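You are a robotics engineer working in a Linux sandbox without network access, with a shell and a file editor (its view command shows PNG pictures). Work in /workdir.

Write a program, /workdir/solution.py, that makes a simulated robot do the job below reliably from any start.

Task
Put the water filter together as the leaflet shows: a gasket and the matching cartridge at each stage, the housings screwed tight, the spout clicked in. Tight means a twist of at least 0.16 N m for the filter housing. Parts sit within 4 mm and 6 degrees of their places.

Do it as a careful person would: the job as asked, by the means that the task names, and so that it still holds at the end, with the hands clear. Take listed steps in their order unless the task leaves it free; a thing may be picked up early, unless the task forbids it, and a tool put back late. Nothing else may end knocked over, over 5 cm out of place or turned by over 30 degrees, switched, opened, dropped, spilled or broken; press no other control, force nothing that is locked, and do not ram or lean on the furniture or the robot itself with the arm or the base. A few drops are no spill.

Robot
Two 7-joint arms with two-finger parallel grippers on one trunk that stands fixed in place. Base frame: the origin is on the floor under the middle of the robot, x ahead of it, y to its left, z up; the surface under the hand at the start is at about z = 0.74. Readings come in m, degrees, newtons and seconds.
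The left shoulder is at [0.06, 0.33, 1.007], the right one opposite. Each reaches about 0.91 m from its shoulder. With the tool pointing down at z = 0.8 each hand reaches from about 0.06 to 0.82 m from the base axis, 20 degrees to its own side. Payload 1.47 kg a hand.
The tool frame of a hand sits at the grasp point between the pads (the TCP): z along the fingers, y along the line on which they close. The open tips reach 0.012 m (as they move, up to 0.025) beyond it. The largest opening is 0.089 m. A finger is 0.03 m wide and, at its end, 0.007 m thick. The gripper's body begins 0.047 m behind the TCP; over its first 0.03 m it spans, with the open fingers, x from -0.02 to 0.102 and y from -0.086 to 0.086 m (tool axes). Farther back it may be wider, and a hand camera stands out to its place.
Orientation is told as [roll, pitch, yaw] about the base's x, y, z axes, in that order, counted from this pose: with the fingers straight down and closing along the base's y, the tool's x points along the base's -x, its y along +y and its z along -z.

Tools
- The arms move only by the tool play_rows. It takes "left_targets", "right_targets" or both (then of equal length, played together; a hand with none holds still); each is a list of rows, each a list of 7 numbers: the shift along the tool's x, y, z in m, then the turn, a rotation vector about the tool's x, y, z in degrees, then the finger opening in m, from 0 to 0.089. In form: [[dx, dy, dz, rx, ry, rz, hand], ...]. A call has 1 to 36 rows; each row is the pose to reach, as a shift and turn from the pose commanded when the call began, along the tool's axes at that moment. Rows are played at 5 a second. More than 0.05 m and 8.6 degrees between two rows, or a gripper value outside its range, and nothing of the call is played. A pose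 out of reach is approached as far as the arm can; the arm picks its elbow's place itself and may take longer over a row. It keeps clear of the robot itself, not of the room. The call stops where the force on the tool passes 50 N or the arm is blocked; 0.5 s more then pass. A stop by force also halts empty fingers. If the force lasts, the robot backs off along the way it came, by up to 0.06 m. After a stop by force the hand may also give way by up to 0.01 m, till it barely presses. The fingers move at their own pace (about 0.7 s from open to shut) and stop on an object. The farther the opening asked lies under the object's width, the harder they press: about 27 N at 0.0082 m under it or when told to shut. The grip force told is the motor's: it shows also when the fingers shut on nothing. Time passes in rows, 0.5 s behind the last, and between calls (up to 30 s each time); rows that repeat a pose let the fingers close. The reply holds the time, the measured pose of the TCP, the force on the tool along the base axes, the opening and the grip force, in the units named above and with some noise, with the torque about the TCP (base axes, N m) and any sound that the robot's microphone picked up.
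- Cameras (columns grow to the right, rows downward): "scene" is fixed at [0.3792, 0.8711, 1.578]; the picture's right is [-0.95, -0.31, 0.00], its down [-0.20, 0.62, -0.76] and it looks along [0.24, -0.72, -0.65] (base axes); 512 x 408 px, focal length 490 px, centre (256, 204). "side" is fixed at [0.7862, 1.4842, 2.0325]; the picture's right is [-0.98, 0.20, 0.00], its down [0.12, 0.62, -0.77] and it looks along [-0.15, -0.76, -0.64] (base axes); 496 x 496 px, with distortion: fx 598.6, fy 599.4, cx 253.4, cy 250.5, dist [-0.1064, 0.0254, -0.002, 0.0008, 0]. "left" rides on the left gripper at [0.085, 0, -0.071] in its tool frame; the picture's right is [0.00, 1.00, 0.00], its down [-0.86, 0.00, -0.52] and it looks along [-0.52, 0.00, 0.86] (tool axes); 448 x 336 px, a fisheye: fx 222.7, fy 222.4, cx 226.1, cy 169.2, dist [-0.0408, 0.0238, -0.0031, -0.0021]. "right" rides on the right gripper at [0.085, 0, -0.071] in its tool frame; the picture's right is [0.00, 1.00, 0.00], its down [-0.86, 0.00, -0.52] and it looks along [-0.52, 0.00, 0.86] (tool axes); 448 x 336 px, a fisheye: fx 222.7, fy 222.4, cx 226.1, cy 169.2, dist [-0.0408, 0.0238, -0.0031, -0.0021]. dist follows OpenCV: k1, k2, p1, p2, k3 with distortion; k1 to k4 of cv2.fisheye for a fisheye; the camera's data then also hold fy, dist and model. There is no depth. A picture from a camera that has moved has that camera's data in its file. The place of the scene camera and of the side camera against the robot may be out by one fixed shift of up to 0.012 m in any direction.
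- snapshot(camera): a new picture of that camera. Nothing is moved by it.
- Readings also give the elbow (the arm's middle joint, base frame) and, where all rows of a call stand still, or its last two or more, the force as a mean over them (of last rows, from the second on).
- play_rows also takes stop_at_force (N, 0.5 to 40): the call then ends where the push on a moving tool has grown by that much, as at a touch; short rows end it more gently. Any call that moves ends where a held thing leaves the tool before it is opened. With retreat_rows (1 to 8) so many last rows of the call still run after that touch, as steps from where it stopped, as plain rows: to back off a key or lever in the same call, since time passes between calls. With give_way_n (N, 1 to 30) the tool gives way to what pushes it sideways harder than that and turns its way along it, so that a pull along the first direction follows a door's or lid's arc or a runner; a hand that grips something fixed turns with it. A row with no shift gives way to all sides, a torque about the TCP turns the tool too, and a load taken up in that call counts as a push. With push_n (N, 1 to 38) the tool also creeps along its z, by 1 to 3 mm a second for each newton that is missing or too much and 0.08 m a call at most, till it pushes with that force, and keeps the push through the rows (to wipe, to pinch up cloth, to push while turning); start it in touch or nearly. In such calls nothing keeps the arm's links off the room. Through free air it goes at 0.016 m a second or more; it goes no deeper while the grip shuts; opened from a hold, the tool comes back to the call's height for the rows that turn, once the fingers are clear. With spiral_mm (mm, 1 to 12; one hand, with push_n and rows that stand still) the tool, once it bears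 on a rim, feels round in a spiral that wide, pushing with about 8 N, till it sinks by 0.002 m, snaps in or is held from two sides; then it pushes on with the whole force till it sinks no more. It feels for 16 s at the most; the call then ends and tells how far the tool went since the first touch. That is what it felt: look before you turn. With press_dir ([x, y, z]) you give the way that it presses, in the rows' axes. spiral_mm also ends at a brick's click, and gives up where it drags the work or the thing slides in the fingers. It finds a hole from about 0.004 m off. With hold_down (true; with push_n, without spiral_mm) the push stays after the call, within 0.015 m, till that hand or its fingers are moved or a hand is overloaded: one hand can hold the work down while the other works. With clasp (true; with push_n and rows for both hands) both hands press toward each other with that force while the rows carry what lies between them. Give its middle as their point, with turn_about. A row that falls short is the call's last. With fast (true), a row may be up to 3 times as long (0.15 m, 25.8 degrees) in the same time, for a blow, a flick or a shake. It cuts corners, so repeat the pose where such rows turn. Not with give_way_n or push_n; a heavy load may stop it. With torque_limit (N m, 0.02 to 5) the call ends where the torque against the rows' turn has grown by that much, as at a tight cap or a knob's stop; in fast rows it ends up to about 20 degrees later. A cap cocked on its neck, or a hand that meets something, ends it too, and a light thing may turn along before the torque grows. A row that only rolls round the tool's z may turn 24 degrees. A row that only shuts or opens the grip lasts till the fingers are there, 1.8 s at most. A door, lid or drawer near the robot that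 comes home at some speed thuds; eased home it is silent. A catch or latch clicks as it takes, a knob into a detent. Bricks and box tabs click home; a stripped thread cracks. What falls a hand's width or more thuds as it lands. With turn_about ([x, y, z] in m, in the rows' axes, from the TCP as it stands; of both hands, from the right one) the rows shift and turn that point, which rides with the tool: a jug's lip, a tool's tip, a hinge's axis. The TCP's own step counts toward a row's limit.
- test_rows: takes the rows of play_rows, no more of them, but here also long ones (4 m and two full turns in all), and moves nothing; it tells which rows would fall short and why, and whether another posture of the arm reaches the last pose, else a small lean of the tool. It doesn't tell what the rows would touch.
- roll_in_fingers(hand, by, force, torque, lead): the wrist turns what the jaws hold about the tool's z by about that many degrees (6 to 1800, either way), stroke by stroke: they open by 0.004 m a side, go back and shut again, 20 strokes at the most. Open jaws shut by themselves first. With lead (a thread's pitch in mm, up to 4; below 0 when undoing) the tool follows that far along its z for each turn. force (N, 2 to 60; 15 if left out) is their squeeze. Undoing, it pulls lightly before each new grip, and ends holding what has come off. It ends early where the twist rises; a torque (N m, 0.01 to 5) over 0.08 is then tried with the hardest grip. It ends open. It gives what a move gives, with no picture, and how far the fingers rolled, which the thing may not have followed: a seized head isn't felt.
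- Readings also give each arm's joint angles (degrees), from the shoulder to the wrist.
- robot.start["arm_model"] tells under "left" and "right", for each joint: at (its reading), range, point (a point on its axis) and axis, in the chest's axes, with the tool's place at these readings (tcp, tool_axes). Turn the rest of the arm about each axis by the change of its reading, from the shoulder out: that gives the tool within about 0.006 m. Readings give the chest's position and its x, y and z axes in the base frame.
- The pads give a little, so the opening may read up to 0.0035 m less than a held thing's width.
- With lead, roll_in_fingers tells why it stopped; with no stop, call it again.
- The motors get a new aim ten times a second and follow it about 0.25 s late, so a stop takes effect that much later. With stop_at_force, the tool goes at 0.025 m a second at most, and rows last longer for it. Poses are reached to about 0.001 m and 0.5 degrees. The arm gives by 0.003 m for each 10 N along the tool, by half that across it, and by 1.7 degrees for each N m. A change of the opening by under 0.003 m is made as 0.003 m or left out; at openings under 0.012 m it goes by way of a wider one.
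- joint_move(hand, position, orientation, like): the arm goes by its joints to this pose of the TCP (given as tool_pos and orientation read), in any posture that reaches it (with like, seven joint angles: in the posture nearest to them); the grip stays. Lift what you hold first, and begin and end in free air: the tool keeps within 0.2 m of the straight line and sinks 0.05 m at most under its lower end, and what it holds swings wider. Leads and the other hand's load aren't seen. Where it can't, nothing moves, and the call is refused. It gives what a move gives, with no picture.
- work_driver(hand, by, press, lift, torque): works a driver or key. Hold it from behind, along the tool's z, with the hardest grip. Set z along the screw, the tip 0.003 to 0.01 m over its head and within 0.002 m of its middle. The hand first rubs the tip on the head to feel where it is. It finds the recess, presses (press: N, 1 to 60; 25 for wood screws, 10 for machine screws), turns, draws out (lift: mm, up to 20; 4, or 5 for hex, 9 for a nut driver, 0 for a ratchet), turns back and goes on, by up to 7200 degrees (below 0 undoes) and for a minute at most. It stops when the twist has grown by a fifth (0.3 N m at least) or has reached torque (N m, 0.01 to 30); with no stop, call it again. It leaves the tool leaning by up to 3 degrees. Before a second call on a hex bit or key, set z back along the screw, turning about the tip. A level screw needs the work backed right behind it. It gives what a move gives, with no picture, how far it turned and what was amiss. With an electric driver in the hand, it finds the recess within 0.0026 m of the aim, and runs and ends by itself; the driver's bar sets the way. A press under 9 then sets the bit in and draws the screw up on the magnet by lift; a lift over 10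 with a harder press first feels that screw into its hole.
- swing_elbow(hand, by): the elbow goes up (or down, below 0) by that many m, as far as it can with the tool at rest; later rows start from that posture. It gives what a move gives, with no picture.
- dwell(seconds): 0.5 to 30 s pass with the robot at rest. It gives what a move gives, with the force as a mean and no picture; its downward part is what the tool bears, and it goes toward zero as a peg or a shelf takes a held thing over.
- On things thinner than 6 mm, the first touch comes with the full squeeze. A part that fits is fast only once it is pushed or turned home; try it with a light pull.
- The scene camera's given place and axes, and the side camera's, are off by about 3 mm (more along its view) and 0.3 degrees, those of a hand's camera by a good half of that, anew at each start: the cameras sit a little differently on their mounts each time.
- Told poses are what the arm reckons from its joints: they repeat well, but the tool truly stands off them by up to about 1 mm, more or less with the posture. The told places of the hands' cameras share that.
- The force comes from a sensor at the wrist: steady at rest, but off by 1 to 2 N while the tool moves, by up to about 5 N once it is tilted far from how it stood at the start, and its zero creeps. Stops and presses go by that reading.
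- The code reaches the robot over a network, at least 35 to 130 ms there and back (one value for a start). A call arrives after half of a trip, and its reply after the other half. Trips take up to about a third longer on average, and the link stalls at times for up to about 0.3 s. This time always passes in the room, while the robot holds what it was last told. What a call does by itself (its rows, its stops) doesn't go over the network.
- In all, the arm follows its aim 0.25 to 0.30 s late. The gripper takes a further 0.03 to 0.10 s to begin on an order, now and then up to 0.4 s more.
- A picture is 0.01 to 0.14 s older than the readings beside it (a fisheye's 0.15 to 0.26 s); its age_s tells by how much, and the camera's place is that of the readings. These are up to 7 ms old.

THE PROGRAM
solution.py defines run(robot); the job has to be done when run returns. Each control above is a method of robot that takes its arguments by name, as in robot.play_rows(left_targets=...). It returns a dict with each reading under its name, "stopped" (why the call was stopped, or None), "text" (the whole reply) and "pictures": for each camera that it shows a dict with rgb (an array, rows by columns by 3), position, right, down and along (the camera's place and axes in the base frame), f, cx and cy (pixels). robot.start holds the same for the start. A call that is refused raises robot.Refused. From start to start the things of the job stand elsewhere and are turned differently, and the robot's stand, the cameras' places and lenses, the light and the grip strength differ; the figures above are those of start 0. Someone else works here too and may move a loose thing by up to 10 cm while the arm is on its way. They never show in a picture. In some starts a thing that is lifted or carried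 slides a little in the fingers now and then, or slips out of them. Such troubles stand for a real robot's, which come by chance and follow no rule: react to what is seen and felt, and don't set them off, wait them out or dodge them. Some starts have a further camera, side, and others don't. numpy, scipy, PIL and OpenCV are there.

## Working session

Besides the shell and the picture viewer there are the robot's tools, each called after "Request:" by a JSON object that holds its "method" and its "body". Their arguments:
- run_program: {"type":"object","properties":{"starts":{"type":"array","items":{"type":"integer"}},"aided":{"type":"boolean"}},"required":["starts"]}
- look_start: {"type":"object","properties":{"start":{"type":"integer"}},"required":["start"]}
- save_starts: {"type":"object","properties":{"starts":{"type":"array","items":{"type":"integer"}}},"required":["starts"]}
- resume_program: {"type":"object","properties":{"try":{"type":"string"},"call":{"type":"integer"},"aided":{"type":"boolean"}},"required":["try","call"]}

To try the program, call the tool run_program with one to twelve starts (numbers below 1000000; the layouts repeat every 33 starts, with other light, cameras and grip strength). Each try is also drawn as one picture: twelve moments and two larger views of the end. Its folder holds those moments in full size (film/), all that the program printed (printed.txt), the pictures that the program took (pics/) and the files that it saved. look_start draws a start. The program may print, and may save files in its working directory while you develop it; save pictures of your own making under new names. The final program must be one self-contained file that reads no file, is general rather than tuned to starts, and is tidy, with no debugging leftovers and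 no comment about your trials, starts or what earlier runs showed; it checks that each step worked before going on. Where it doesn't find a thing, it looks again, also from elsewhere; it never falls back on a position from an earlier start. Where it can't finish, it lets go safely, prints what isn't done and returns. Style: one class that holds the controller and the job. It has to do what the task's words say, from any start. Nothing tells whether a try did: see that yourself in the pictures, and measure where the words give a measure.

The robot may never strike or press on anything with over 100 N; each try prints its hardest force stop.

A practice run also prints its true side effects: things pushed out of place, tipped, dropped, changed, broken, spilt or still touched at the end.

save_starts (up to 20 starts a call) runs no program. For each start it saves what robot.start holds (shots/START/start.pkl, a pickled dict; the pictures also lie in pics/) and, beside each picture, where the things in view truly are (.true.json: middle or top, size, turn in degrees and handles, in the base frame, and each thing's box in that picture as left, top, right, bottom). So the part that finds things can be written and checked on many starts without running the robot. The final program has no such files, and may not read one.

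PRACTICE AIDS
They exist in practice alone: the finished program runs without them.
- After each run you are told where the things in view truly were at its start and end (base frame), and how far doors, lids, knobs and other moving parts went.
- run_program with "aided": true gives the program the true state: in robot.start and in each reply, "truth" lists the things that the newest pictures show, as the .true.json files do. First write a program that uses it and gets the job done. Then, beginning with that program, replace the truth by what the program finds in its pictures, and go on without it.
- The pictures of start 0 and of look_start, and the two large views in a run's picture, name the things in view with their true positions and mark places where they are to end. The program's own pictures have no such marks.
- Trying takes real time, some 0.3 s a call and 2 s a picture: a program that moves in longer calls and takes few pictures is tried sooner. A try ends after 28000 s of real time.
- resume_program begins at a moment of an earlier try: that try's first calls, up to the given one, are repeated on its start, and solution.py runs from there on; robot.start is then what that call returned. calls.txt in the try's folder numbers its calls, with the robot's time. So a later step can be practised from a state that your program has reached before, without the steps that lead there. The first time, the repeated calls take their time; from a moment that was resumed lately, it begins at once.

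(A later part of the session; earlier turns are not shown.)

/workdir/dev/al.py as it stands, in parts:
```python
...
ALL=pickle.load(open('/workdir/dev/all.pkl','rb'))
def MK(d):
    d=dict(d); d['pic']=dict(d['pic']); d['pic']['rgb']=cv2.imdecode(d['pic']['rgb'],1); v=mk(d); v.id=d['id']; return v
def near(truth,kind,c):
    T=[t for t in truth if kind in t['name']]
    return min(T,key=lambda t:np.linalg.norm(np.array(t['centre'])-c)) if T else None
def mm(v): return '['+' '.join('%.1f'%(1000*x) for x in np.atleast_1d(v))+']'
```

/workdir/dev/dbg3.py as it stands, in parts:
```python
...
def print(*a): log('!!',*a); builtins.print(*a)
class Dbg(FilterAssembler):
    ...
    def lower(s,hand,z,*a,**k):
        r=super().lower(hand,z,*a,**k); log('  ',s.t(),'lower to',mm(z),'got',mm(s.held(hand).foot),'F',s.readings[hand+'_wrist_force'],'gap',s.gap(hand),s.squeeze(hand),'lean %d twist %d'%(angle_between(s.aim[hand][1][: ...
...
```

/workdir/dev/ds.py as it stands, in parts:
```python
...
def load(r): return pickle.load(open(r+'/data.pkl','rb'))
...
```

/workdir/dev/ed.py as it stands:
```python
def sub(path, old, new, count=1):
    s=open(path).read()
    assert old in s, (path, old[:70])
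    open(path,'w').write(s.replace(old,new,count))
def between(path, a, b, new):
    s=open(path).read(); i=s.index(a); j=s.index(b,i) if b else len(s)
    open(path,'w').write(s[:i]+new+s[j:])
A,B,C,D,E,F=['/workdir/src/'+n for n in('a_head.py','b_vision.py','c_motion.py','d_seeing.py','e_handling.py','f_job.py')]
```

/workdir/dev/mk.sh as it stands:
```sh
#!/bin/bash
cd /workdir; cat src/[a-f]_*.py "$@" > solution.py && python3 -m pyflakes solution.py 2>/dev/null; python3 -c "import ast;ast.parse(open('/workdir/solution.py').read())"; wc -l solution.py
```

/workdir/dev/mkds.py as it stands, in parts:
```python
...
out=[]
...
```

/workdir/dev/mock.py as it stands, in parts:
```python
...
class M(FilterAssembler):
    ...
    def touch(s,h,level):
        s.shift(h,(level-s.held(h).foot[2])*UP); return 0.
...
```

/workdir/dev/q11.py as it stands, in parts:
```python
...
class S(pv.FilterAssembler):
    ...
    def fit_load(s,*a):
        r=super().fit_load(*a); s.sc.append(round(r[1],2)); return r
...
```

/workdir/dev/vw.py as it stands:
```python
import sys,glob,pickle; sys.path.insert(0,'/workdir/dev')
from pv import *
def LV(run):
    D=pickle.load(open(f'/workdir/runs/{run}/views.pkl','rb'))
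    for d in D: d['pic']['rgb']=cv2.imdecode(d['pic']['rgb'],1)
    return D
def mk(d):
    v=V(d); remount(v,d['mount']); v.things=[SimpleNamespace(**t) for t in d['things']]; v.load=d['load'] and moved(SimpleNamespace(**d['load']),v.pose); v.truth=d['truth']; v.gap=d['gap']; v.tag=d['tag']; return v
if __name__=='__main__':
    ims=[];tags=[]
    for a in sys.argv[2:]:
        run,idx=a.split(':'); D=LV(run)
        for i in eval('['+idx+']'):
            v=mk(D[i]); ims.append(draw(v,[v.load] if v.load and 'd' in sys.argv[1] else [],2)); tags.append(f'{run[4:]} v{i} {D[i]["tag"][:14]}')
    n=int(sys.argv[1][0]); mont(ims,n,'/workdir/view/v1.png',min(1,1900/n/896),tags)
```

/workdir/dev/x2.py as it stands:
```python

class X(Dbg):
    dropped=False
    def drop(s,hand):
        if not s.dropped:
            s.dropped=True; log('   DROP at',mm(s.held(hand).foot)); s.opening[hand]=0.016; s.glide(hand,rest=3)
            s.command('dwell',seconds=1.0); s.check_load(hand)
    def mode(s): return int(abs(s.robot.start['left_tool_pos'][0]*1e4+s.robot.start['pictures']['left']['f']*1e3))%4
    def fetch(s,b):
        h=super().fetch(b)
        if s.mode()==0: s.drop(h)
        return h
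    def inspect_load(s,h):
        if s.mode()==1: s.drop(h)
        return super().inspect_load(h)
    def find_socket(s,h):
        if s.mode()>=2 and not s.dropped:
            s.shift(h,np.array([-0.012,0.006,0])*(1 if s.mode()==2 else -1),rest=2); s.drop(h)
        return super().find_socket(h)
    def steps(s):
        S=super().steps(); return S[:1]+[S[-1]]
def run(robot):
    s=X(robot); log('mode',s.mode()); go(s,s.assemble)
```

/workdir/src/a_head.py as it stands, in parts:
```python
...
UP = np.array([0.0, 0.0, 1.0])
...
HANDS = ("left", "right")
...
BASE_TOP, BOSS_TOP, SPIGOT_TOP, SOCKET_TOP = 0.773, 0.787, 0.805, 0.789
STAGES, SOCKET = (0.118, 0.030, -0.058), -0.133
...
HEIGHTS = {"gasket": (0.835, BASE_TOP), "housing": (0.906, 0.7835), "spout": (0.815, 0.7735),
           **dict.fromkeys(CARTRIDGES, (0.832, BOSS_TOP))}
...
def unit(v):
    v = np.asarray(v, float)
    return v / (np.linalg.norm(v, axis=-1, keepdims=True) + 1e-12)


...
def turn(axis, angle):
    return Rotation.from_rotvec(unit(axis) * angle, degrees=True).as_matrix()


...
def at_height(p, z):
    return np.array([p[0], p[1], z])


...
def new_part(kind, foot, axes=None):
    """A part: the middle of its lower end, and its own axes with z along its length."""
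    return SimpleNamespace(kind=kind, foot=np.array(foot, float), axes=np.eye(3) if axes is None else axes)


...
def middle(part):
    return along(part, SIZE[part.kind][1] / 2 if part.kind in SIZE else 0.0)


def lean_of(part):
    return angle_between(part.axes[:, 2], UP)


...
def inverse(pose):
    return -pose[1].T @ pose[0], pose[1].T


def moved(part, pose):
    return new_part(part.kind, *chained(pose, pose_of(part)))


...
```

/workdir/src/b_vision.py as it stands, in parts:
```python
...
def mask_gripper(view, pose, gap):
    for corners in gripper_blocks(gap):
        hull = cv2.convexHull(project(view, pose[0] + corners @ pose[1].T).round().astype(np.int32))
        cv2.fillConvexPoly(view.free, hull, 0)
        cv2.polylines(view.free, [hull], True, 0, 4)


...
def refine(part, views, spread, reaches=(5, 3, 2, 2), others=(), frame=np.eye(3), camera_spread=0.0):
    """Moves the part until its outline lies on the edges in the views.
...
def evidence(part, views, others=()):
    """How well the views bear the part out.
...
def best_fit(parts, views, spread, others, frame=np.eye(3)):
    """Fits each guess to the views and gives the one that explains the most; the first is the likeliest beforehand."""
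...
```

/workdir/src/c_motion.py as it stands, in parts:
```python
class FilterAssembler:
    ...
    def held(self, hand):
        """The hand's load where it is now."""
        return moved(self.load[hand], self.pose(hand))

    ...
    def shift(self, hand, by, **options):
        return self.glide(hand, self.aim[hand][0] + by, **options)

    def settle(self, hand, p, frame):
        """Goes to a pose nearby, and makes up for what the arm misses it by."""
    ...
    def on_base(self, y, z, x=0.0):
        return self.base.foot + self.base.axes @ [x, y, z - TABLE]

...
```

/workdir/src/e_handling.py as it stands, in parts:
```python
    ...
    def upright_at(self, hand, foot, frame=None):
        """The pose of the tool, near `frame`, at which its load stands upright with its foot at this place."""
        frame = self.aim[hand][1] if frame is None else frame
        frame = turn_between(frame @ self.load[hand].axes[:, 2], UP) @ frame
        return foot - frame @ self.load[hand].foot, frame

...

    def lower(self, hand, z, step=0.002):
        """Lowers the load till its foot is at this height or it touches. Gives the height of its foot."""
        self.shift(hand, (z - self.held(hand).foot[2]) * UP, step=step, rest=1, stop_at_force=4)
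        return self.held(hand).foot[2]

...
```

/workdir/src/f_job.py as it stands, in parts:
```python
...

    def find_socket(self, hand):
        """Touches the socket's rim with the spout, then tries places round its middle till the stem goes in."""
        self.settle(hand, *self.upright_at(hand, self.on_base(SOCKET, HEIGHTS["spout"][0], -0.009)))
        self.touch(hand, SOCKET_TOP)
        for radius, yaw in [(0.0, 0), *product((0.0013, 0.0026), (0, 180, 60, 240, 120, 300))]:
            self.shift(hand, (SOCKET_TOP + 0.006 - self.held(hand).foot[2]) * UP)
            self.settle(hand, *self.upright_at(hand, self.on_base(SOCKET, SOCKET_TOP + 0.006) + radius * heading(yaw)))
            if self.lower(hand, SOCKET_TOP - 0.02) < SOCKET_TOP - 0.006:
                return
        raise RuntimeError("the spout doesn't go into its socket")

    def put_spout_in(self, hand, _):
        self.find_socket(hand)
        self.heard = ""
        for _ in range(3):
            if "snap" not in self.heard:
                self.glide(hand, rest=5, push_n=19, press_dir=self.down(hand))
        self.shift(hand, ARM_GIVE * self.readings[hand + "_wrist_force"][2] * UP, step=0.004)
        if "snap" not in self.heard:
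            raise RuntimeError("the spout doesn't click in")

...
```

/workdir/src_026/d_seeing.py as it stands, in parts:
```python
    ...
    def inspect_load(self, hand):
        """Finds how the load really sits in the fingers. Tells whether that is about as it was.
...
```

```bash
cd /workdir; python3 dev/vw.py 2d 028_start12:34,35,37,38
```

```text
(no output)
```

View /workdir/view/v1.png

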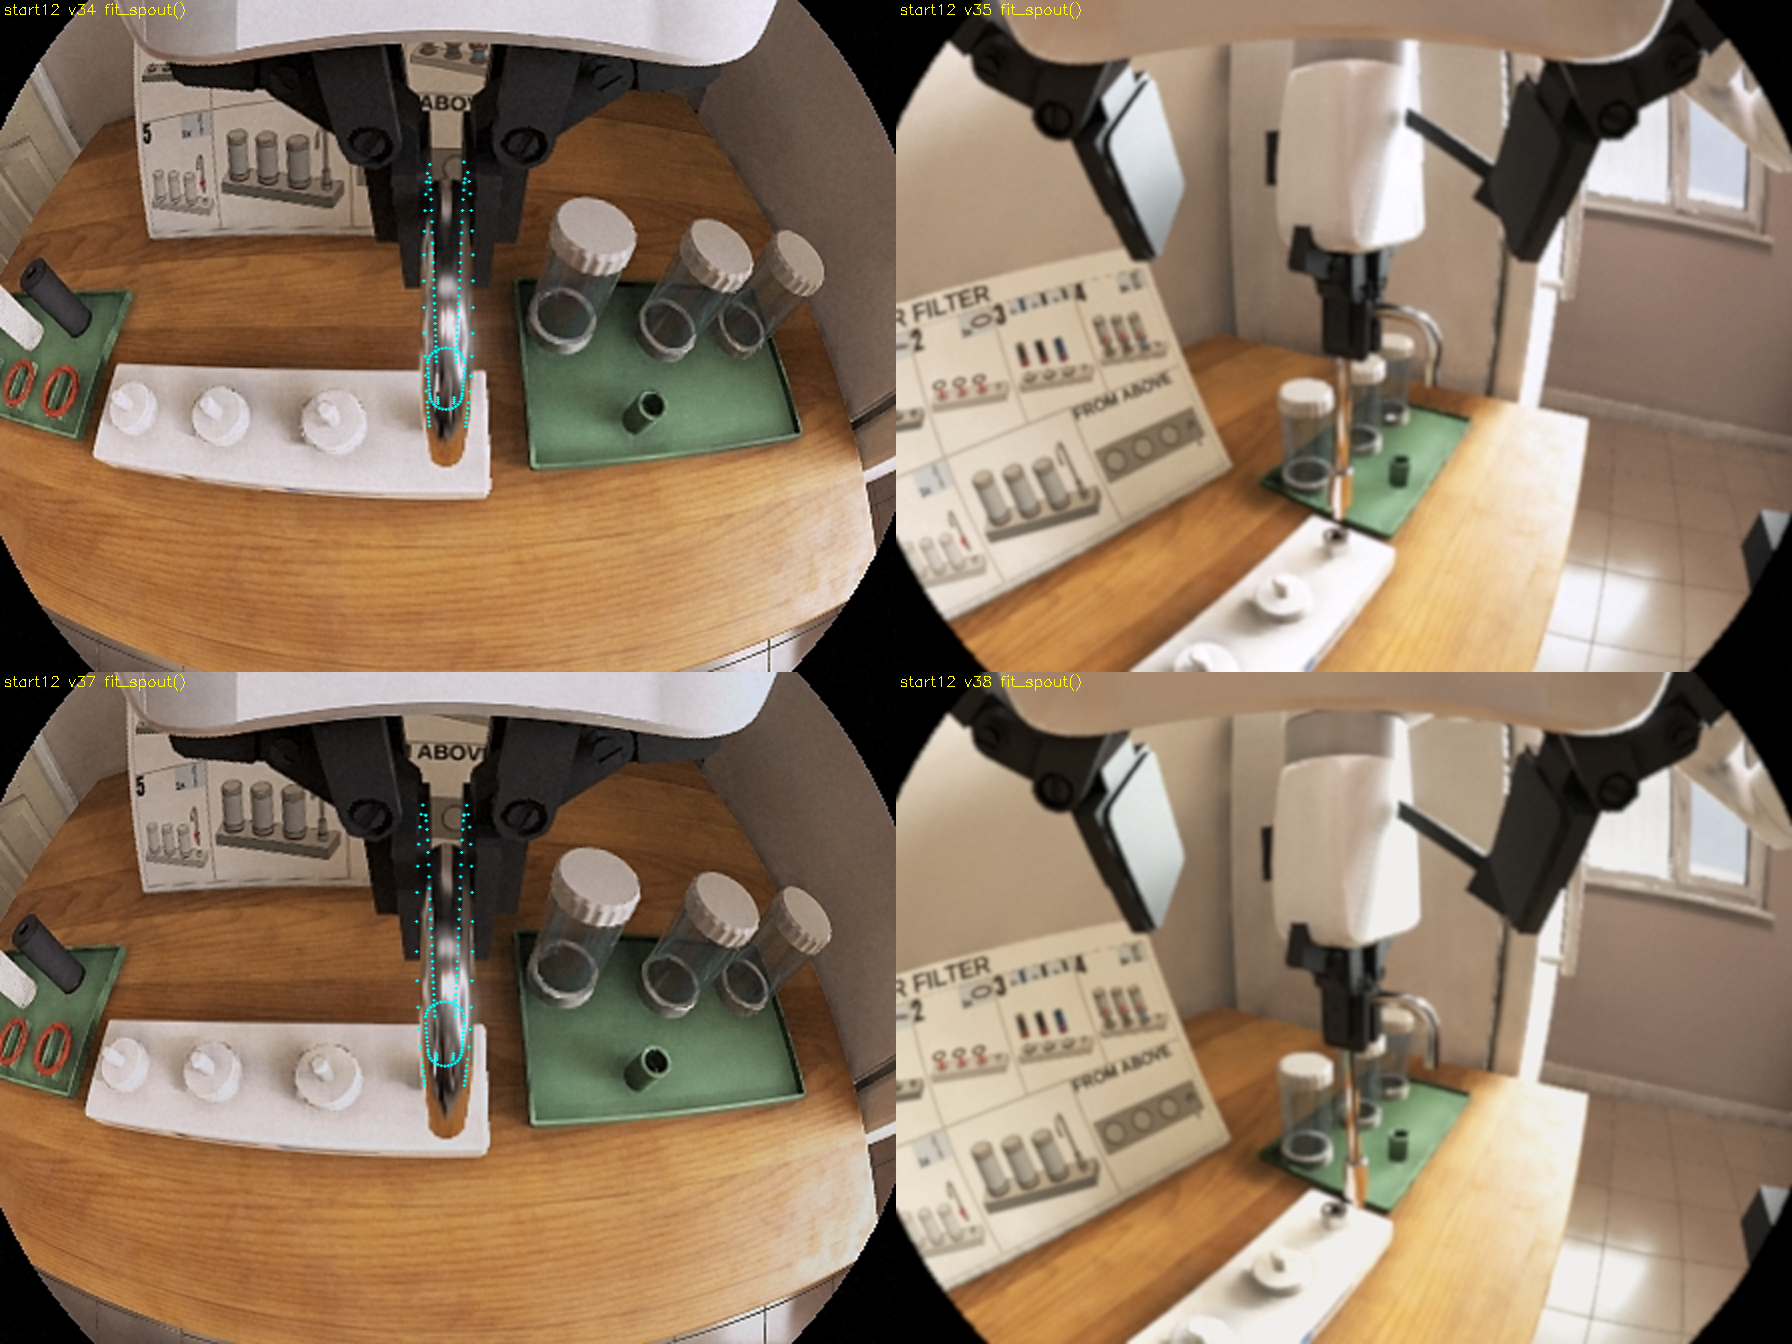

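```bash
cd /workdir/dev; python3 mkds.py; cat > q15.py <<'EOF'
# benchmark of the spout's in-hand fit from own + helper view, with perturbed first guesses
from al import *
import multiprocessing
exec(''.join(open('/workdir/src/'+n).read() for n in('c_motion.py','d_seeing.py','e_handling.py','f_job.py')),vars(pv))
class S(pv.FilterAssembler):
    def __init__(s,d,views):
        s.d=d; s.h=d['hand']; s.load={h:None for h in HANDS}; s.views=views
    def pose(s,h): return s.d['pose']
    def gap(s,h): return s.d['gap']
    def things(s,but=None): return [SimpleNamespace(**t) for t in s.d['things']]
    def look(s,h): return s.views[0]
    def look_at(s,*a): return [s.views.pop(1)] if len(s.views)>1 else []
    def park(s,h): pass
def pairs(pat):
    for i,d in enumerate(ALL[:-1]):
        e=ALL[i+1]
        if d['load'] and d['load']['kind']=='spout' and e['hand']!=d['hand'] and e.get('oload') and d['id'][:3] in pat: yield i
def cerr(part,truth):
    t=near(truth,'spout',part.foot); return middle(part)-0.028*part.axes[:,0]-t['centre']
def one(i):
    d=ALL[i]; H=[e for e in ALL[i+1:i+3] if e['hand']!=d['hand'] and e.get('oload')]; V0=[MK(d)]+[MK(e) for e in H]
    rng=np.random.default_rng(i); out=[]
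    l0=SimpleNamespace(**d['load']); p0=moved(l0,d['pose']); across=d['pose'][1][:,1]; side=unit(np.cross(across,UP))
    truth=d['truth']+H[0]['truth']; p0.foot=p0.foot-cerr(p0,truth)*[1,1,1]
    for k in range(8):
        sw=turn(across,rng.uniform(-3,3)); pads=d['pose'][0]
        p=new_part('spout',pads+sw@(p0.foot-pads)+side*rng.uniform(-.005,.005)+UP*rng.uniform(-.004,.004),sw@p0.axes)
        s=S(d,list(V0)); s.load[s.h]=moved(p,inverse(d['pose'])); s.inspect_load(s.h); q=s.held(s.h); out.append(np.r_[cerr(q,truth),q.foot])
    return d['id'],np.array(out)
if __name__=='__main__':
    t=time.time(); R=multiprocessing.Pool(2).map(one,list(pairs(sys.argv[1].split(',')))); bad=0
    for id,o in R:
        f=o[:,3:]-np.median(o[:,3:],0); b=(np.hypot(f[:,0],f[:,1])>.002)|(np.hypot(o[:,0],o[:,1])>.003); bad+=b.sum()
        print(id,'centre err',mm(np.median(o[:,:3],0)),'max',mm(abs(o[:,:3]).max(0)),'foot spread',mm(abs(f).max(0)),'bad',b.sum())
    print('bad',bad,'of',8*len(R),'t',time.time()-t)
EOF
python3 q15.py 028; grep -h -c "lower to \[769" ../runs/02[5-8]*/log.txt | sort | uniq -c
```

```text
3698
028_start0:27 centre err [-0.0 -0.1 0.2] max [0.8 0.1 1.7] foot spread [0.3 0.2 2.0] bad 0
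028_start10:29 centre err [1.2 -0.0 -0.5] max [3.0 0.5 2.9] foot spread [4.1 1.0 2.6] bad 2
028_start10:34 centre err [0.9 0.1 1.4] max [1.7 0.2 3.3] foot spread [2.7 0.2 1.7] bad 1
028_start12:29 centre err [-1.0 -0.5 7.6] max [2.3 1.5 8.2] foot spread [7.6 3.9 5.4] bad 3
028_start12:34 centre err [-1.7 -0.1 2.0] max [3.3 0.6 8.9] foot spread [6.3 1.8 7.7] bad 3
028_start12:37 centre err [-2.2 -0.9 -1.2] max [4.0 1.0 3.0] foot spread [5.3 2.2 1.7] bad 4
028_start12:40 centre err [-1.5 -0.2 -4.1] max [3.6 0.5 9.2] foot spread [9.7 0.5 12.8] bad 8
028_start12:43 centre err [-0.9 0.0 0.7] max [3.3 0.4 1.5] foot spread [0.8 0.3 0.7] bad 1
028_start17:22 centre err [-1.5 0.5 -4.1] max [1.7 0.7 8.4] foot spread [1.2 0.4 4.6] bad 0
028_start17:32 centre err [-0.6 0.4 -1.1] max [1.5 2.2 3.8] foot spread [0.4 0.8 2.7] bad 0
028_start17:37 centre err [0.7 -0.9 -2.2] max [1.3 1.1 15.5] foot spread [2.3 0.2 12.5] bad 1
028_start6:22 centre err [0.3 -0.9 -1.1] max [1.7 1.0 14.6] foot spread [5.5 0.2 15.1] bad 4
028_start6:42 centre err [-1.2 1.1 -3.6] max [2.2 2.2 3.8] foot spread [0.7 0.8 2.2] bad 1
028_start6:47 centre err [1.1 -0.1 -0.5] max [2.2 0.3 2.0] foot spread [0.4 0.1 3.2] bad 0
028_start8:29 centre err [1.2 0.8 1.9] max [1.8 1.6 3.1] foot spread [1.6 0.9 2.5] bad 0
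028_start8:34 centre err [1.2 1.3 0.2] max [3.6 1.4 2.3] foot spread [0.7 0.2 2.0] bad 1
bad 29 of 128 t 227.83181953430176
     11 0
     14 1
      1 15
      3 2
      3 3
      1 4
      1 41
      1 8
      1 9
```

```bash
cd /workdir/dev; for f in ../runs/02[568]*/log.txt; do echo -n "$(basename $(dirname $f)):$(grep -c 'lower to \[769' $f) "; done; echo
cat > q16.py <<'EOF'
# merit landscape of the spout's in-hand fit: many random starts, best few shown
from q15 import *
def one(i):
    d=ALL[i]; H=[e for e in ALL[i+1:i+3] if e['hand']!=d['hand'] and e.get('oload')]; V0=[MK(d)]+[MK(e) for e in H]
    for v in V0[1:]: mask_gripper(v,d['pose'],d['gap'])
    rng=np.random.default_rng(i); out=[]; others=[SimpleNamespace(**t) for t in d['things']]
    l0=SimpleNamespace(**d['load']); p0=moved(l0,d['pose']); across=d['pose'][1][:,1]; side=unit(np.cross(across,UP))
    truth=d['truth']+H[0]['truth']; p0.foot=p0.foot-cerr(p0,truth)
    for k in range(150):
        sw=turn(across,rng.uniform(-8,8)); c=middle(p0)
        p=new_part('spout',c+sw@(p0.foot-c)+side*rng.uniform(-.008,.008)+UP*rng.uniform(-.012,.012),sw@p0.axes)
        refine(p,V0,(0.0025,0.0007,0.003,0.7,2.5,0.5),(5,3,2,2),others,np.c_[side,across,np.cross(side,across)])
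        sh,e,c=evidence(p,V0,others); s1=evidence(p,V0[1:],others)
        out.append(np.r_[sh*(e+c/2-0.2),s1[0]*(s1[1]+s1[2]/2-0.2),s1[1]*s1[0],cerr(p,truth),p.foot,lean_of(p)])
    return d['id'],np.array(out)
if __name__=='__main__':
    R=multiprocessing.Pool(2).map(one,list(pairs(sys.argv[1].split(','))))
    for id,o in R:
        good=np.linalg.norm(o[:,3:6],axis=1)<.0035
        print(id,'good %d'%good.sum(),*['| %.2f/%.2f %s'%(o[good,k].max() if good.any() else 0,o[np.linalg.norm(o[:,3:6],axis=1)>.005,k].max(),mm(o[o[:,k].argmax(),3:6])) for k in range(3)])
EOF
time python3 q16.py 028
```

```text
025_start100:1 025_start101:0 025_start102:1 025_start104:1 025_start108:1 025_start112:0 025_start116:0 025_start120:0 025_start127:0 025_start129:4 025_start130:0 025_start131:1 026_start101:1 026_start112:2 026_start116:1 026_start120:2 026_start127:1 026_start130:2 026_start22:1 026_start23:1 026_start25:1 026_start26:1 026_start27:3 026_start29:1 028_start0:3 028_start10:15 028_start12:41 028_start17:8 028_start6:3 028_start8:9 
028_start0:27 good 44 | 0.52/0.47 [-1.0 -0.1 -2.0] | 0.54/0.46 [-1.0 -0.1 -2.0] | 0.56/0.49 [-1.0 -0.1 -2.0]
028_start10:29 good 24 | 0.47/0.39 [1.5 0.0 -2.9] | 0.50/0.49 [1.5 0.0 -2.9] | 0.45/0.49 [1.3 0.1 -7.0]
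028_start10:34 good 32 | 0.44/0.41 [1.9 0.0 0.7] | 0.48/0.43 [1.9 0.0 0.7] | 0.49/0.53 [0.6 0.0 -10.6]
028_start12:29 good 29 | 0.40/0.43 [-1.2 -0.3 5.3] | 0.46/0.49 [-1.3 -0.9 3.5] | 0.44/0.49 [2.4 1.6 3.2]
028_start12:34 good 37 | 0.37/0.37 [-2.6 0.6 2.7] | 0.46/0.46 [-2.2 -0.0 8.8] | 0.48/0.49 [-1.3 -0.4 -5.7]
028_start12:37 good 33 | 0.41/0.37 [-2.1 0.1 1.6] | 0.52/0.41 [-1.7 0.1 1.1] | 0.51/0.46 [-1.7 0.1 1.1]
028_start12:40 good 32 | 0.30/0.37 [-1.5 -0.5 -8.4] | 0.47/0.45 [-0.8 0.0 3.1] | 0.46/0.47 [7.1 -0.2 -7.9]
028_start12:43 good 31 | 0.42/0.36 [-1.0 0.0 0.6] | 0.54/0.42 [-1.0 0.0 0.6] | 0.54/0.45 [-1.0 0.0 0.6]
028_start17:22 good 44 | 0.45/0.46 [-1.0 0.5 -8.2] | 0.42/0.43 [-1.4 0.6 -8.4] | 0.46/0.49 [-1.4 0.6 -8.4]
028_start17:32 good 26 | 0.24/0.22 [-0.2 -0.1 -0.9] | 0.22/0.27 [-0.1 -0.2 -10.8] | 0.29/0.30 [2.7 -4.8 -10.7]
028_start17:37 good 40 | 0.43/0.44 [1.3 -1.1 -13.7] | 0.44/0.41 [0.6 -0.9 -3.0] | 0.50/0.52 [1.3 -1.1 -13.7]
028_start6:22 good 35 | 0.47/0.45 [-3.0 -0.9 -0.9] | 0.39/0.37 [-2.8 -0.9 -0.6] | 0.43/0.45 [7.7 -0.6 -10.8]
028_start6:42 good 13 | 0.43/0.36 [-1.6 1.6 -1.5] | 0.40/0.36 [-1.5 1.5 -3.5] | 0.48/0.42 [-1.6 1.6 -1.5]
028_start6:47 good 39 | 0.50/0.46 [0.2 -0.2 2.2] | 0.40/0.36 [-2.2 -0.2 -1.1] | 0.43/0.44 [0.8 -0.2 -10.3]
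028_start8:29 good 20 | 0.46/0.41 [1.3 1.0 2.3] | 0.53/0.51 [1.3 1.0 2.3] | 0.48/0.55 [6.1 3.5 -9.3]
028_start8:34 good 35 | 0.44/0.42 [1.0 1.3 2.7] | 0.52/0.41 [1.0 1.3 2.7] | 0.55/0.52 [1.0 1.3 2.7]
real	0m43.223s
user	1m22.117s
sys	0m1.328s
```

```bash
cd /workdir; for s in 10 17 8 6; do echo "=== $s"; sed -n '/fit_spout/,$p' runs/028_start$s/log.txt | grep -E "lower|fit_load|base OK|grip|in hand|DROP|SET" | cut -c1-130; done; for s in 112 120 130 27; do echo "=== 026 $s"; sed -n '/fit_spout/,$p' runs/026_start$s/log.txt | grep -E "lower|fit_load|base OK|grip|in hand|DROP|SET" | cut -c1-130; done
```

```text
=== 10
   108/74 grip right spout lean 2 twist 167 gap 0.0089 27.5 miss [-0.1 -0.3 -0.2] Fz 0.2
   DROP at [681.3 -286.1 803.1]
   167/108 grip right spout lean 30 twist 317 gap 0.0089 27.1 miss [-0.1 -0.1 -0.3] Fz 0.6
   169/109 SET DOWN
     v28 base OK 1 ev 0.62 0.90 0.91 sc 1.35 [644.0 -11.3 740.0] err [-1.0 0.7 0.0] tilt 0.0/0 yaw -0.0/0.0
       fit_load v30 1 1 score 0.49 err [-3.6 -0.8 -2.1] tilt 1.0/6 yaw -74.4/-74.0
       fit_load v30 7 17 score 0.70 err [-0.8 1.1 0.9] tilt 4.8/6 yaw -74.5/-74.0
       fit_load v30 5 5 score 0.71 err [-0.2 0.5 -2.8] tilt 5.4/6 yaw -74.5/-74.0
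     in hand change True [-3.2 0.2 -5.9] [-0.1 -5.6 -0.3]
   207/129 lower to [775.0] got [635.3 -144.2 787.5] F [-0.3, -0.4, 1.8] gap 0.0089 28.3 lean 65 twist 177
   215/135 lower to [769.0] got [642.9 -144.1 788.8] F [0.1, -0.4, 1.7] gap 0.0089 28.1 lean 65 twist 177
   219/138 lower to [769.0] got [645.6 -145.3 786.1] F [0.2, -1.3, 0.6] gap 0.0089 27.9 lean 65 twist 178
   227/144 lower to [769.0] got [644.6 -145.0 786.3] F [1.0, -1.5, 0.3] gap 0.0089 28.1 lean 66 twist 178
   234/150 lower to [769.0] got [643.5 -142.3 789.0] F [0.4, -0.9, 1.2] gap 0.0089 27.5 lean 65 twist 177
   242/156 lower to [769.0] got [643.2 -145.8 786.9] F [-0.2, -0.8, 0.7] gap 0.0089 27.9 lean 65 twist 177
   250/162 lower to [769.0] got [644.1 -142.6 789.0] F [-0.1, -0.6, 1.2] gap 0.0089 28.1 lean 65 twist 177
   257/167 lower to [769.0] got [644.4 -145.5 787.1] F [0.3, -0.9, 1.0] gap 0.0089 27.6 lean 65 twist 177
   264/173 lower to [769.0] got [646.4 -143.7 789.0] F [0.4, -0.8, 1.4] gap 0.0089 28.1 lean 65 twist 177
   272/179 lower to [769.0] got [641.5 -143.9 788.8] F [0.4, -0.9, 1.3] gap 0.0089 28.1 lean 65 twist 177
   277/183 lower to [769.0] got [645.0 -141.9 789.0] F [0.1, -0.6, 1.7] gap 0.0089 28.4 lean 65 twist 177
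   285/189 lower to [769.0] got [643.9 -146.0 786.8] F [0.2, -0.8, 0.4] gap 0.0089 28.1 lean 65 twist 178
   290/193 lower to [769.0] got [643.5 -142.0 789.0] F [0.1, -0.8, 1.6] gap 0.0089 28.2 lean 65 twist 177
   299/199 lower to [769.0] got [644.5 -145.6 774.4] F [0.5, -0.8, 1.9] gap 0.0089 28.2 lean 65 twist 177
   321/213 grip right spout lean 0 twist 266 gap 0.0089 28.1 miss [0.1 -0.4 0.0] Fz 0.3
     v33 base OK 1 ev 0.91 0.98 0.98 sc 1.47 [643.8 -11.4 740.0] err [-1.2 0.6 0.0] tilt 0.0/0 yaw -0.1/0.0
       fit_load v35 1 1 score 0.70 err [1.6 1.1 -0.1] tilt 2.0/3 yaw -0.3/-1.0
       fit_load v35 5 5 score 0.75 err [1.9 1.1 1.1] tilt 2.2/3 yaw -0.3/-1.0
     in hand change True [-1.6 0.8 -1.4] [-0.4 -2.3 -0. ]
   349/232 lower to [775.0] got [634.8 -144.2 790.4] F [0.1, 0.0, 0.0] gap 0.0089 28.2 lean 2 twist 341
   354/236 lower to [769.0] got [643.2 -144.5 789.0] F [0.3, 0.0, -0.3] gap 0.0089 27.8 lean 2 twist 342
   362/241 lower to [769.0] got [645.0 -143.9 774.4] F [0.6, -0.2, 0.1] gap 0.0089 27.9 lean 2 twist 342
=== 17
   98/73 grip right spout lean 3 twist 183 gap 0.009 23.1 miss [0.3 0.5 0.4] Fz -0.1
     v21 base OK 1 ev 0.91 0.98 0.98 sc 1.46 [644.6 -111.0 740.0] err [-0.4 1.0 0.0] tilt 0.0/0 yaw 0.2/0.0
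       fit_load v23 1 1 score 0.60 err [2.4 0.3 -1.6] tilt 0.6/1 yaw 0.1/-1.0
       fit_load v23 7 17 score 0.76 err [-0.5 0.4 0.7] tilt 1.1/1 yaw 0.1/-1.0
       fit_load v23 5 5 score 0.76 err [-0.4 0.4 0.4] tilt 1.0/1 yaw 0.1/-1.0
     in hand change True [-6.2 -0.8 -1.3] [ 0.1 -1.2 -0. ]
   DROP at [633.3 -237.3 815.1]
   194/125 grip left spout lean 43 twist 183 gap 0.009 22.9 miss [0.5 -0.1 -0.5] Fz -0.5
   195/126 SET DOWN
     v31 base OK 1 ev 0.22 0.73 0.75 sc 1.10 [644.8 -111.6 740.0] err [-0.2 0.4 0.0] tilt 0.0/0 yaw 0.0/0.0
       fit_load v33 1 1 score 0.66 err [-1.1 1.0 -1.2] tilt 1.3/1 yaw 30.0/29.0
       fit_load v33 5 5 score 0.68 err [-1.2 1.2 -1.2] tilt 1.4/1 yaw 30.0/29.0
     in hand change True [-1.5 -0.1 1.8] [ 0.  -1.5 -0. ]
   224/146 lower to [775.0] got [636.1 -243.8 789.0] F [0.2, 0.3, -0.8] gap 0.009 23.3 lean 58 twist 349
   232/152 lower to [769.0] got [645.2 -245.9 786.6] F [0.7, -0.8, -1.0] gap 0.009 23.4 lean 58 twist 349
   240/158 lower to [769.0] got [646.4 -245.6 786.7] F [-0.4, -0.1, -1.0] gap 0.009 23.1 lean 58 twist 349
   248/164 lower to [769.0] got [644.6 -245.3 786.9] F [0.3, 0.7, -1.5] gap 0.009 23.2 lean 58 twist 349
   253/168 lower to [769.0] got [645.6 -243.0 788.5] F [0.3, 0.7, -1.0] gap 0.009 22.9 lean 58 twist 348
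   257/171 lower to [769.0] got [644.4 -245.8 787.0] F [0.6, 0.6, -1.6] gap 0.009 22.4 lean 58 twist 348
   263/175 lower to [769.0] got [644.7 -244.3 787.3] F [0.5, 0.9, -0.9] gap 0.009 22.8 lean 59 twist 348
   272/181 lower to [769.0] got [644.9 -245.2 774.1] F [0.0, 0.4, -0.5] gap 0.009 23.4 lean 58 twist 349
   295/200 grip right spout lean 0 twist 20 gap 0.0093 23.5 miss [1.1 -0.7 0.5] Fz 0.0
     v36 base OK 1 ev 0.91 0.95 0.96 sc 1.43 [644.3 -111.9 740.0] err [-0.7 0.1 0.0] tilt 0.0/0 yaw 0.0/0.0
       fit_load v38 1 1 score 0.74 err [1.2 -0.8 -1.3] tilt 2.7/3 yaw 0.1/-1.0
       fit_load v38 5 5 score 0.73 err [1.2 -0.8 -1.5] tilt 2.8/3 yaw 0.2/-1.0
     in hand change True [-2.5 -1.4 0.3] [ 0.6 -2.5  0.1]
   322/220 lower to [775.0] got [635.8 -245.1 788.6] F [0.3, -0.2, 0.4] gap 0.009 23.0 lean 2 twist -7
   331/226 lower to [769.0] got [644.3 -245.4 774.3] F [0.8, -0.5, 0.8] gap 0.009 22.8 lean 2 twist -7
=== 8
   103/74 grip right spout lean 2 twist 163 gap 0.0086 27.9 miss [0.1 0.0 -0.8] Fz -0.3
   DROP at [672.3 -198.6 803.3]
   145/106 grip right spout lean 19 twist 317 gap 0.0086 27.6 miss [-0.0 0.3 0.6] Fz -0.8
   147/107 SET DOWN
     v28 base OK 1 ev 0.69 0.96 0.96 sc 1.45 [644.8 88.9 740.0] err [-0.2 0.9 0.0] tilt 0.0/0 yaw 0.1/0.0
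       fit_load v30 1 1 score 0.70 err [0.1 0.9 -0.5] tilt 2.0/2 yaw 120.2/120.0
       fit_load v30 5 5 score 0.74 err [0.2 0.9 -0.6] tilt 2.0/2 yaw 120.1/120.0
     in hand change True [-2.1 0.1 -3.3] [ 0.  -1.8 -0.1]
   177/125 lower to [775.0] got [635.4 -43.9 789.2] F [-0.9, -3.4, -1.2] gap 0.0086 28.1 lean 76 twist 181
   184/131 lower to [769.0] got [645.0 -44.4 787.5] F [-1.0, -3.1, -1.3] gap 0.0086 28.5 lean 76 twist 181
   191/137 lower to [769.0] got [646.4 -44.0 787.6] F [-1.0, -3.4, -1.6] gap 0.0086 27.8 lean 77 twist 181
   199/143 lower to [769.0] got [645.2 -44.7 786.3] F [0.9, -3.6, -2.2] gap 0.0086 28.0 lean 77 twist 181
   207/149 lower to [769.0] got [645.8 -44.6 786.9] F [-0.6, -3.3, -1.9] gap 0.0086 28.2 lean 76 twist 181
   214/155 lower to [769.0] got [644.8 -44.8 786.6] F [1.1, -4.0, -2.2] gap 0.0086 27.6 lean 76 twist 181
   222/161 lower to [769.0] got [644.8 -45.0 786.5] F [-0.3, -4.2, -2.0] gap 0.0086 28.0 lean 77 twist 181
   230/167 lower to [769.0] got [645.1 -45.1 776.8] F [-0.9, -4.1, -1.4] gap 0.0086 27.8 lean 76 twist 181
   254/184 grip right spout lean 0 twist 96 gap 0.0086 27.5 miss [-0.3 -0.0 0.4] Fz 0.0
     v33 base OK 1 ev 0.89 0.98 0.98 sc 1.46 [644.5 87.1 740.0] err [-0.5 -0.9 0.0] tilt 0.0/0 yaw 0.1/0.0
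       fit_load v35 1 1 score 0.54 err [2.3 1.2 8.5] tilt 0.8/3 yaw -0.2/-1.0
       fit_load v35 7 17 score 0.71 err [1.6 1.5 -6.7] tilt 2.3/3 yaw -0.0/-1.0
       fit_load v35 5 5 score 0.67 err [1.8 1.5 -8.0] tilt 2.3/3 yaw -0.3/-1.0
     in hand change True [0.1 2.3 15.3] [-0.8 -2.   0.1]
   290/205 lower to [775.0] got [636.4 -46.1 781.8] F [0.1, 0.5, 0.5] gap 0.0086 28.0 lean 2 twist 333
   298/211 lower to [769.0] got [644.2 -45.9 788.4] F [0.8, -0.2, -0.5] gap 0.0086 27.7 lean 2 twist 333
   306/217 lower to [769.0] got [645.3 -45.3 774.4] F [0.4, 0.2, 0.8] gap 0.0086 27.2 lean 2 twist 334
=== 6
   95/70 grip right spout lean 1 twist 172 gap 0.0088 27.8 miss [-0.5 -0.1 0.3] Fz 0.0
     v21 base OK 1 ev 0.91 0.98 0.98 sc 1.47 [645.4 -12.8 740.0] err [0.4 -0.8 0.0] tilt 0.0/0 yaw 0.0/0.0
       fit_load v23 1 1 score 0.73 err [0.6 -1.1 -1.1] tilt 0.1/1 yaw 0.3/0.0
       fit_load v23 5 5 score 0.73 err [0.6 -1.1 -0.6] tilt 0.1/1 yaw 0.3/0.0
     in hand change True [-0.6 0.2 -0.8] [-0.1  0.   0. ]
   DROP at [632.9 -139.6 814.5]
   251/160 grip left spout lean 45 twist 191 gap 0.0088 27.6 miss [0.1 -0.5 0.3] Fz 0.8
   253/161 SET DOWN
     v41 base OK 1 ev 0.22 0.91 0.87 sc 1.34 [644.5 -12.6 740.0] err [-0.5 -0.6 0.0] tilt 0.0/0 yaw 0.0/0.0
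       fit_load v43 1 1 score 0.69 err [-1.6 1.4 -3.0] tilt 2.9/1 yaw -134.8/222.0
       fit_load v43 5 5 score 0.74 err [-1.6 1.4 -3.5] tilt 3.0/1 yaw -134.8/222.0
     in hand change True [-1.2 0.4 6.2] [-0.2 -2.9  0.2]
   283/181 lower to [775.0] got [635.7 -145.4 787.3] F [1.2, -0.1, 1.4] gap 0.0088 27.6 lean 57 twist 355
   290/186 lower to [769.0] got [645.5 -146.5 785.9] F [2.3, -0.5, -0.2] gap 0.0088 27.6 lean 57 twist 355
   299/192 lower to [769.0] got [645.9 -145.8 774.2] F [0.3, 0.1, 1.6] gap 0.0088 27.9 lean 57 twist 355
   323/211 grip right spout lean 0 twist 27 gap 0.0088 28.0 miss [0.3 -0.1 0.6] Fz 0.1
     v46 base OK 1 ev 0.91 0.98 0.98 sc 1.47 [645.8 -12.8 740.0] err [0.8 -0.8 0.0] tilt 0.0/0 yaw -0.0/0.0
       fit_load v48 1 1 score 0.78 err [1.7 -0.1 -0.9] tilt 2.6/3 yaw -0.3/1.0
       fit_load v48 5 5 score 0.80 err [1.5 -0.1 -1.0] tilt 2.6/3 yaw -0.3/1.0
     in hand change True [2.8 1.5 -0.0] [-0.6  2.3  0. ]
   352/230 lower to [775.0] got [636.6 -146.1 789.3] F [-0.6, 0.6, 0.4] gap 0.0088 27.9 lean 2 twist 162
   361/236 lower to [769.0] got [646.5 -146.3 774.3] F [-0.2, 0.6, 0.5] gap 0.0088 28.2 lean 2 twist 162
=== 026 112
   883/472 grip right spout lean 1 twist 174 gap 0.0088 28.0 miss [-0.1 -0.3 0.4] Fz 0.3
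   891/476 lower to [728.0] got [525.1 -150.1 738.6] F [0.0, -0.3, 0.2] gap 0.0088 27.7 lean 0 twist 156
       fit_load v81 1 1 score 0.81 err [0.9 -0.3 0.7] tilt 0.1/0 yaw -1.3/-2.0
       fit_load v81 1 5 score 0.81 err [0.9 -0.3 0.7] tilt 0.1/0 yaw -1.3/-2.0
     in hand change True [1.3 -0.1 -0.1] [0.  0.1 0. ]
     v82 base OK 1 ev 0.33 0.94 0.87 sc 1.37 [643.1 -11.2 740.0] err [-0.9 -0.2 0.0] tilt 0.0/0 yaw -1.7/-2.0
   916/495 lower to [769.0] got [639.9 -144.3 788.1] F [-0.1, -0.2, -0.2] gap 0.0088 28.0 lean 0 twist 160
   923/499 lower to [769.0] got [640.6 -144.8 775.6] F [-0.2, -0.4, 0.3] gap 0.0088 28.3 lean 0 twist 160
=== 026 120
   866/474 grip right spout lean 2 twist 177 gap 0.0088 26.8 miss [0.4 0.6 0.4] Fz 0.4
   874/478 lower to [728.0] got [525.0 -150.2 738.7] F [-0.2, 0.3, 0.7] gap 0.0088 26.8 lean 0 twist 158
       fit_load v85 1 1 score 0.75 err [-0.2 0.9 0.3] tilt 0.1/0 yaw -0.1/-1.0
       fit_load v85 1 5 score 0.81 err [-0.1 0.9 0.8] tilt 0.3/0 yaw -0.1/-1.0
     in hand change True [0.2 0.1 -0.8] [-0.   0.4 -0. ]
     v86 base OK 1 ev 0.33 0.94 0.89 sc 1.38 [642.9 -10.5 740.0] err [-1.1 1.5 0.0] tilt 0.0/0 yaw -0.8/-1.0
   896/494 lower to [769.0] got [642.4 -143.6 788.6] F [-0.1, 0.5, -0.6] gap 0.0088 27.0 lean 0 twist 161
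   901/497 lower to [769.0] got [641.6 -143.8 776.1] F [0.4, 0.6, 0.6] gap 0.0088 27.5 lean 0 twist 161
=== 026 130
   864/479 grip right spout lean 1 twist 186 gap 0.0088 28.0 miss [0.0 -0.1 -0.4] Fz 0.5
   872/483 lower to [728.0] got [525.0 -218.7 738.1] F [0.0, -0.6, -0.1] gap 0.0088 28.3 lean 0 twist 164
       fit_load v81 1 1 score 0.89 err [2.1 0.4 0.4] tilt 0.3/0 yaw -1.3/-2.0
       fit_load v81 1 5 score 0.89 err [2.1 0.4 0.4] tilt 0.3/0 yaw -1.3/-2.0
     in hand change True [2.0 0.1 -0.1] [-0.   0.4 -0. ]
     v82 base OK 1 ev 0.33 0.94 0.85 sc 1.36 [643.4 -110.6 740.0] err [0.4 0.4 0.0] tilt 0.0/0 yaw -1.3/-2.0
   897/502 lower to [769.0] got [640.4 -242.8 789.8] F [0.1, -0.5, 0.6] gap 0.0088 27.9 lean 0 twist 170
   905/508 lower to [769.0] got [642.1 -244.2 775.4] F [0.3, -0.6, 0.2] gap 0.0088 28.4 lean 0 twist 170
=== 026 27
   817/427 grip right spout lean 1 twist 176 gap 0.0088 22.1 miss [0.2 -0.3 0.4] Fz 0.7
   825/431 lower to [728.0] got [524.8 -150.2 738.6] F [0.2, -0.5, 0.9] gap 0.0088 21.8 lean 0 twist 157
       fit_load v72 1 1 score 0.81 err [-1.4 0.2 0.7] tilt 0.5/0 yaw -0.4/0.0
       fit_load v72 1 5 score 0.81 err [-1.4 0.2 0.7] tilt 0.5/0 yaw -0.4/0.0
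     in hand change True [-1.9 -0.1 -0.0] [ 0.  -0.3  0. ]
     v73 base OK 1 ev 0.33 0.94 0.91 sc 1.39 [643.8 -12.5 740.0] err [-0.2 -0.5 0.0] tilt 0.0/0 yaw -0.9/-1.0
   850/450 lower to [769.0] got [642.0 -145.0 788.8] F [-0.2, -0.5, -0.6] gap 0.0088 21.7 lean 0 twist 161
   858/456 lower to [769.0] got [643.7 -145.0 789.0] F [0.1, -0.4, -0.4] gap 0.0088 21.3 lean 0 twist 161
   867/462 lower to [769.0] got [641.2 -145.8 775.4] F [-0.1, -0.4, 0.8] gap 0.0088 21.8 lean 0 twist 161
```

```bash
cd /workdir/dev; cat > q17.py <<'EOF'
from q15 import *
VAR={'now':((0,-.006,.006,-.012,.012),(0,-3,3,-7,7),.003),'z0':([0],(0,-1.5,1.5,-3,3,-5,5,-7,7),.001),'z0p3':([0],(0,-1.5,1.5,-3,3,-5,5,-7,7),.003),'zdown':((0,.006),(0,-1.5,1.5,-3,3,-5,5,-7,7),.002)}
def one(i):
    d=ALL[i]; H=[e for e in ALL[i+1:i+3] if e['hand']!=d['hand'] and e.get('oload')]; V0=[MK(d)]+[MK(e) for e in H]
    for v in V0[1:]: mask_gripper(v,d['pose'],d['gap'])
    rng=np.random.default_rng(i); out={k:[] for k in VAR}
    l0=SimpleNamespace(**d['load']); p0=moved(l0,d['pose']); across=d['pose'][1][:,1]; side=unit(np.cross(across,UP))
    truth=d['truth']+H[0]['truth']; p0.foot=p0.foot-cerr(p0,truth); c=middle(p0); best=None
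    s=S(d,V0); C=[]
    for a in np.arange(-8,8.1,1):
        sw=turn(across,a); p=new_part('spout',c+sw@(p0.foot-c),sw@p0.axes); p.foot=p.foot-cerr(p,truth); C.append(p)
    p0=best_fit(C,V0,(0.001,0.0007,0.0005,0.7,1,0.5),s.things(),np.c_[side,across,np.cross(side,across)])
    for k in range(12):
        sw=turn(across,rng.uniform(-3,3)); pads=d['pose'][0]
        p=new_part('spout',pads+sw@(p0.foot-pads)+side*rng.uniform(-.004,.004)+UP*rng.uniform(-.003,.003 if k<8 else .012),sw@p0.axes)
        for name,a in VAR.items():
            s.load[s.h]=moved(p,inverse(d['pose'])); l,sc=s.fit_load(s.h,V0,*a); q=moved(l,d['pose']); e=q.foot-p0.foot; out[name].append([e@side,e@across,e[2],sc])
    return d['id'],out
if __name__=='__main__':
    R=multiprocessing.Pool(2).map(one,list(pairs(sys.argv[1].split(','))))
    for k in VAR:
        A=np.array([o[k] for _,o in R]).reshape(-1,4); print(k,*[np.percentile(abs(A[:,j])*1000,[50,80,95,100]).round(1) for j in range(3)],'zmin %.1f'%(A[:,2].min()*1000),'low score',(A[:,3]<.55).sum())
EOF
time python3 q17.py 028
```

```text
now [ 0.9  2.1  5.1 16.9] [0.2 0.5 0.7 1.8] [ 1.2  3.4  7.3 14.9] zmin -14.9 low score 7
z0 [ 0.8  1.9  4.9 15.8] [0.2 0.4 0.7 1.8] [ 1.5  3.4  9.3 11.3] zmin -4.4 low score 14
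z0p3 [ 0.9  2.7  8.8 18.1] [0.2 0.5 0.8 1.8] [ 1.1  3.5  7.8 10.7] zmin -6.9 low score 11
zdown [ 0.8  2.4  6.1 15.4] [0.2 0.5 0.8 1.8] [1.2 3.2 7.6 9.7] zmin -8.3 low score 9
real	2m58.142s
user	5m48.709s
sys	0m1.512s
```

```bash
cd /workdir/dev; python3 - <<'EOF'
from ed import *
between(F,"    def find_socket(self, hand):","    def put_spout_in(",'''    def find_socket(self, hand):
        """Touches the socket's rim with the spout, then tries places round its middle till the stem goes in.

        The stem's place is well known along the line on which the fingers close, and less well across it.
        """
        closing = unit(at_height(self.aim[hand][1][:, 1], 0))
        across, over = np.cross(UP, closing), self.on_base(SOCKET, SOCKET_TOP + 0.006)
        self.settle(hand, *self.upright_at(hand, at_height(over + 0.008 * closing, HEIGHTS["spout"][0])))
        self.touch(hand, SOCKET_TOP)
        for i, j in sorted(product(range(-4, 5), (0, 1, -1)), key=lambda place: np.hypot(place[0], 1.5 * place[1])):
            self.shift(hand, (over[2] - self.held(hand).foot[2]) * UP)
            self.settle(hand, *self.upright_at(hand, over + 0.0018 * (i * across + j * closing)))
            if self.lower(hand, SOCKET_TOP - 0.008, force=8) < SOCKET_TOP - 0.006:
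                self.lower(hand, SOCKET_TOP - 0.02)
                return
        raise RuntimeError("the spout doesn't go into its socket")

''')
sub(E,"def lower(self, hand, z, step=0.002):","def lower(self, hand, z, step=0.002, force=4):")
sub(E,"step=step, rest=1, stop_at_force=4)\n        return self.held","step=step, rest=1, stop_at_force=force)\n        return self.held")
EOF
cd ..; dev/mk.sh dev/dbg3.py dev/x2.py; python3 dev/lint.py
```

```text
1588 solution.py
unused re
no such set() unused set()
long lines 20
```

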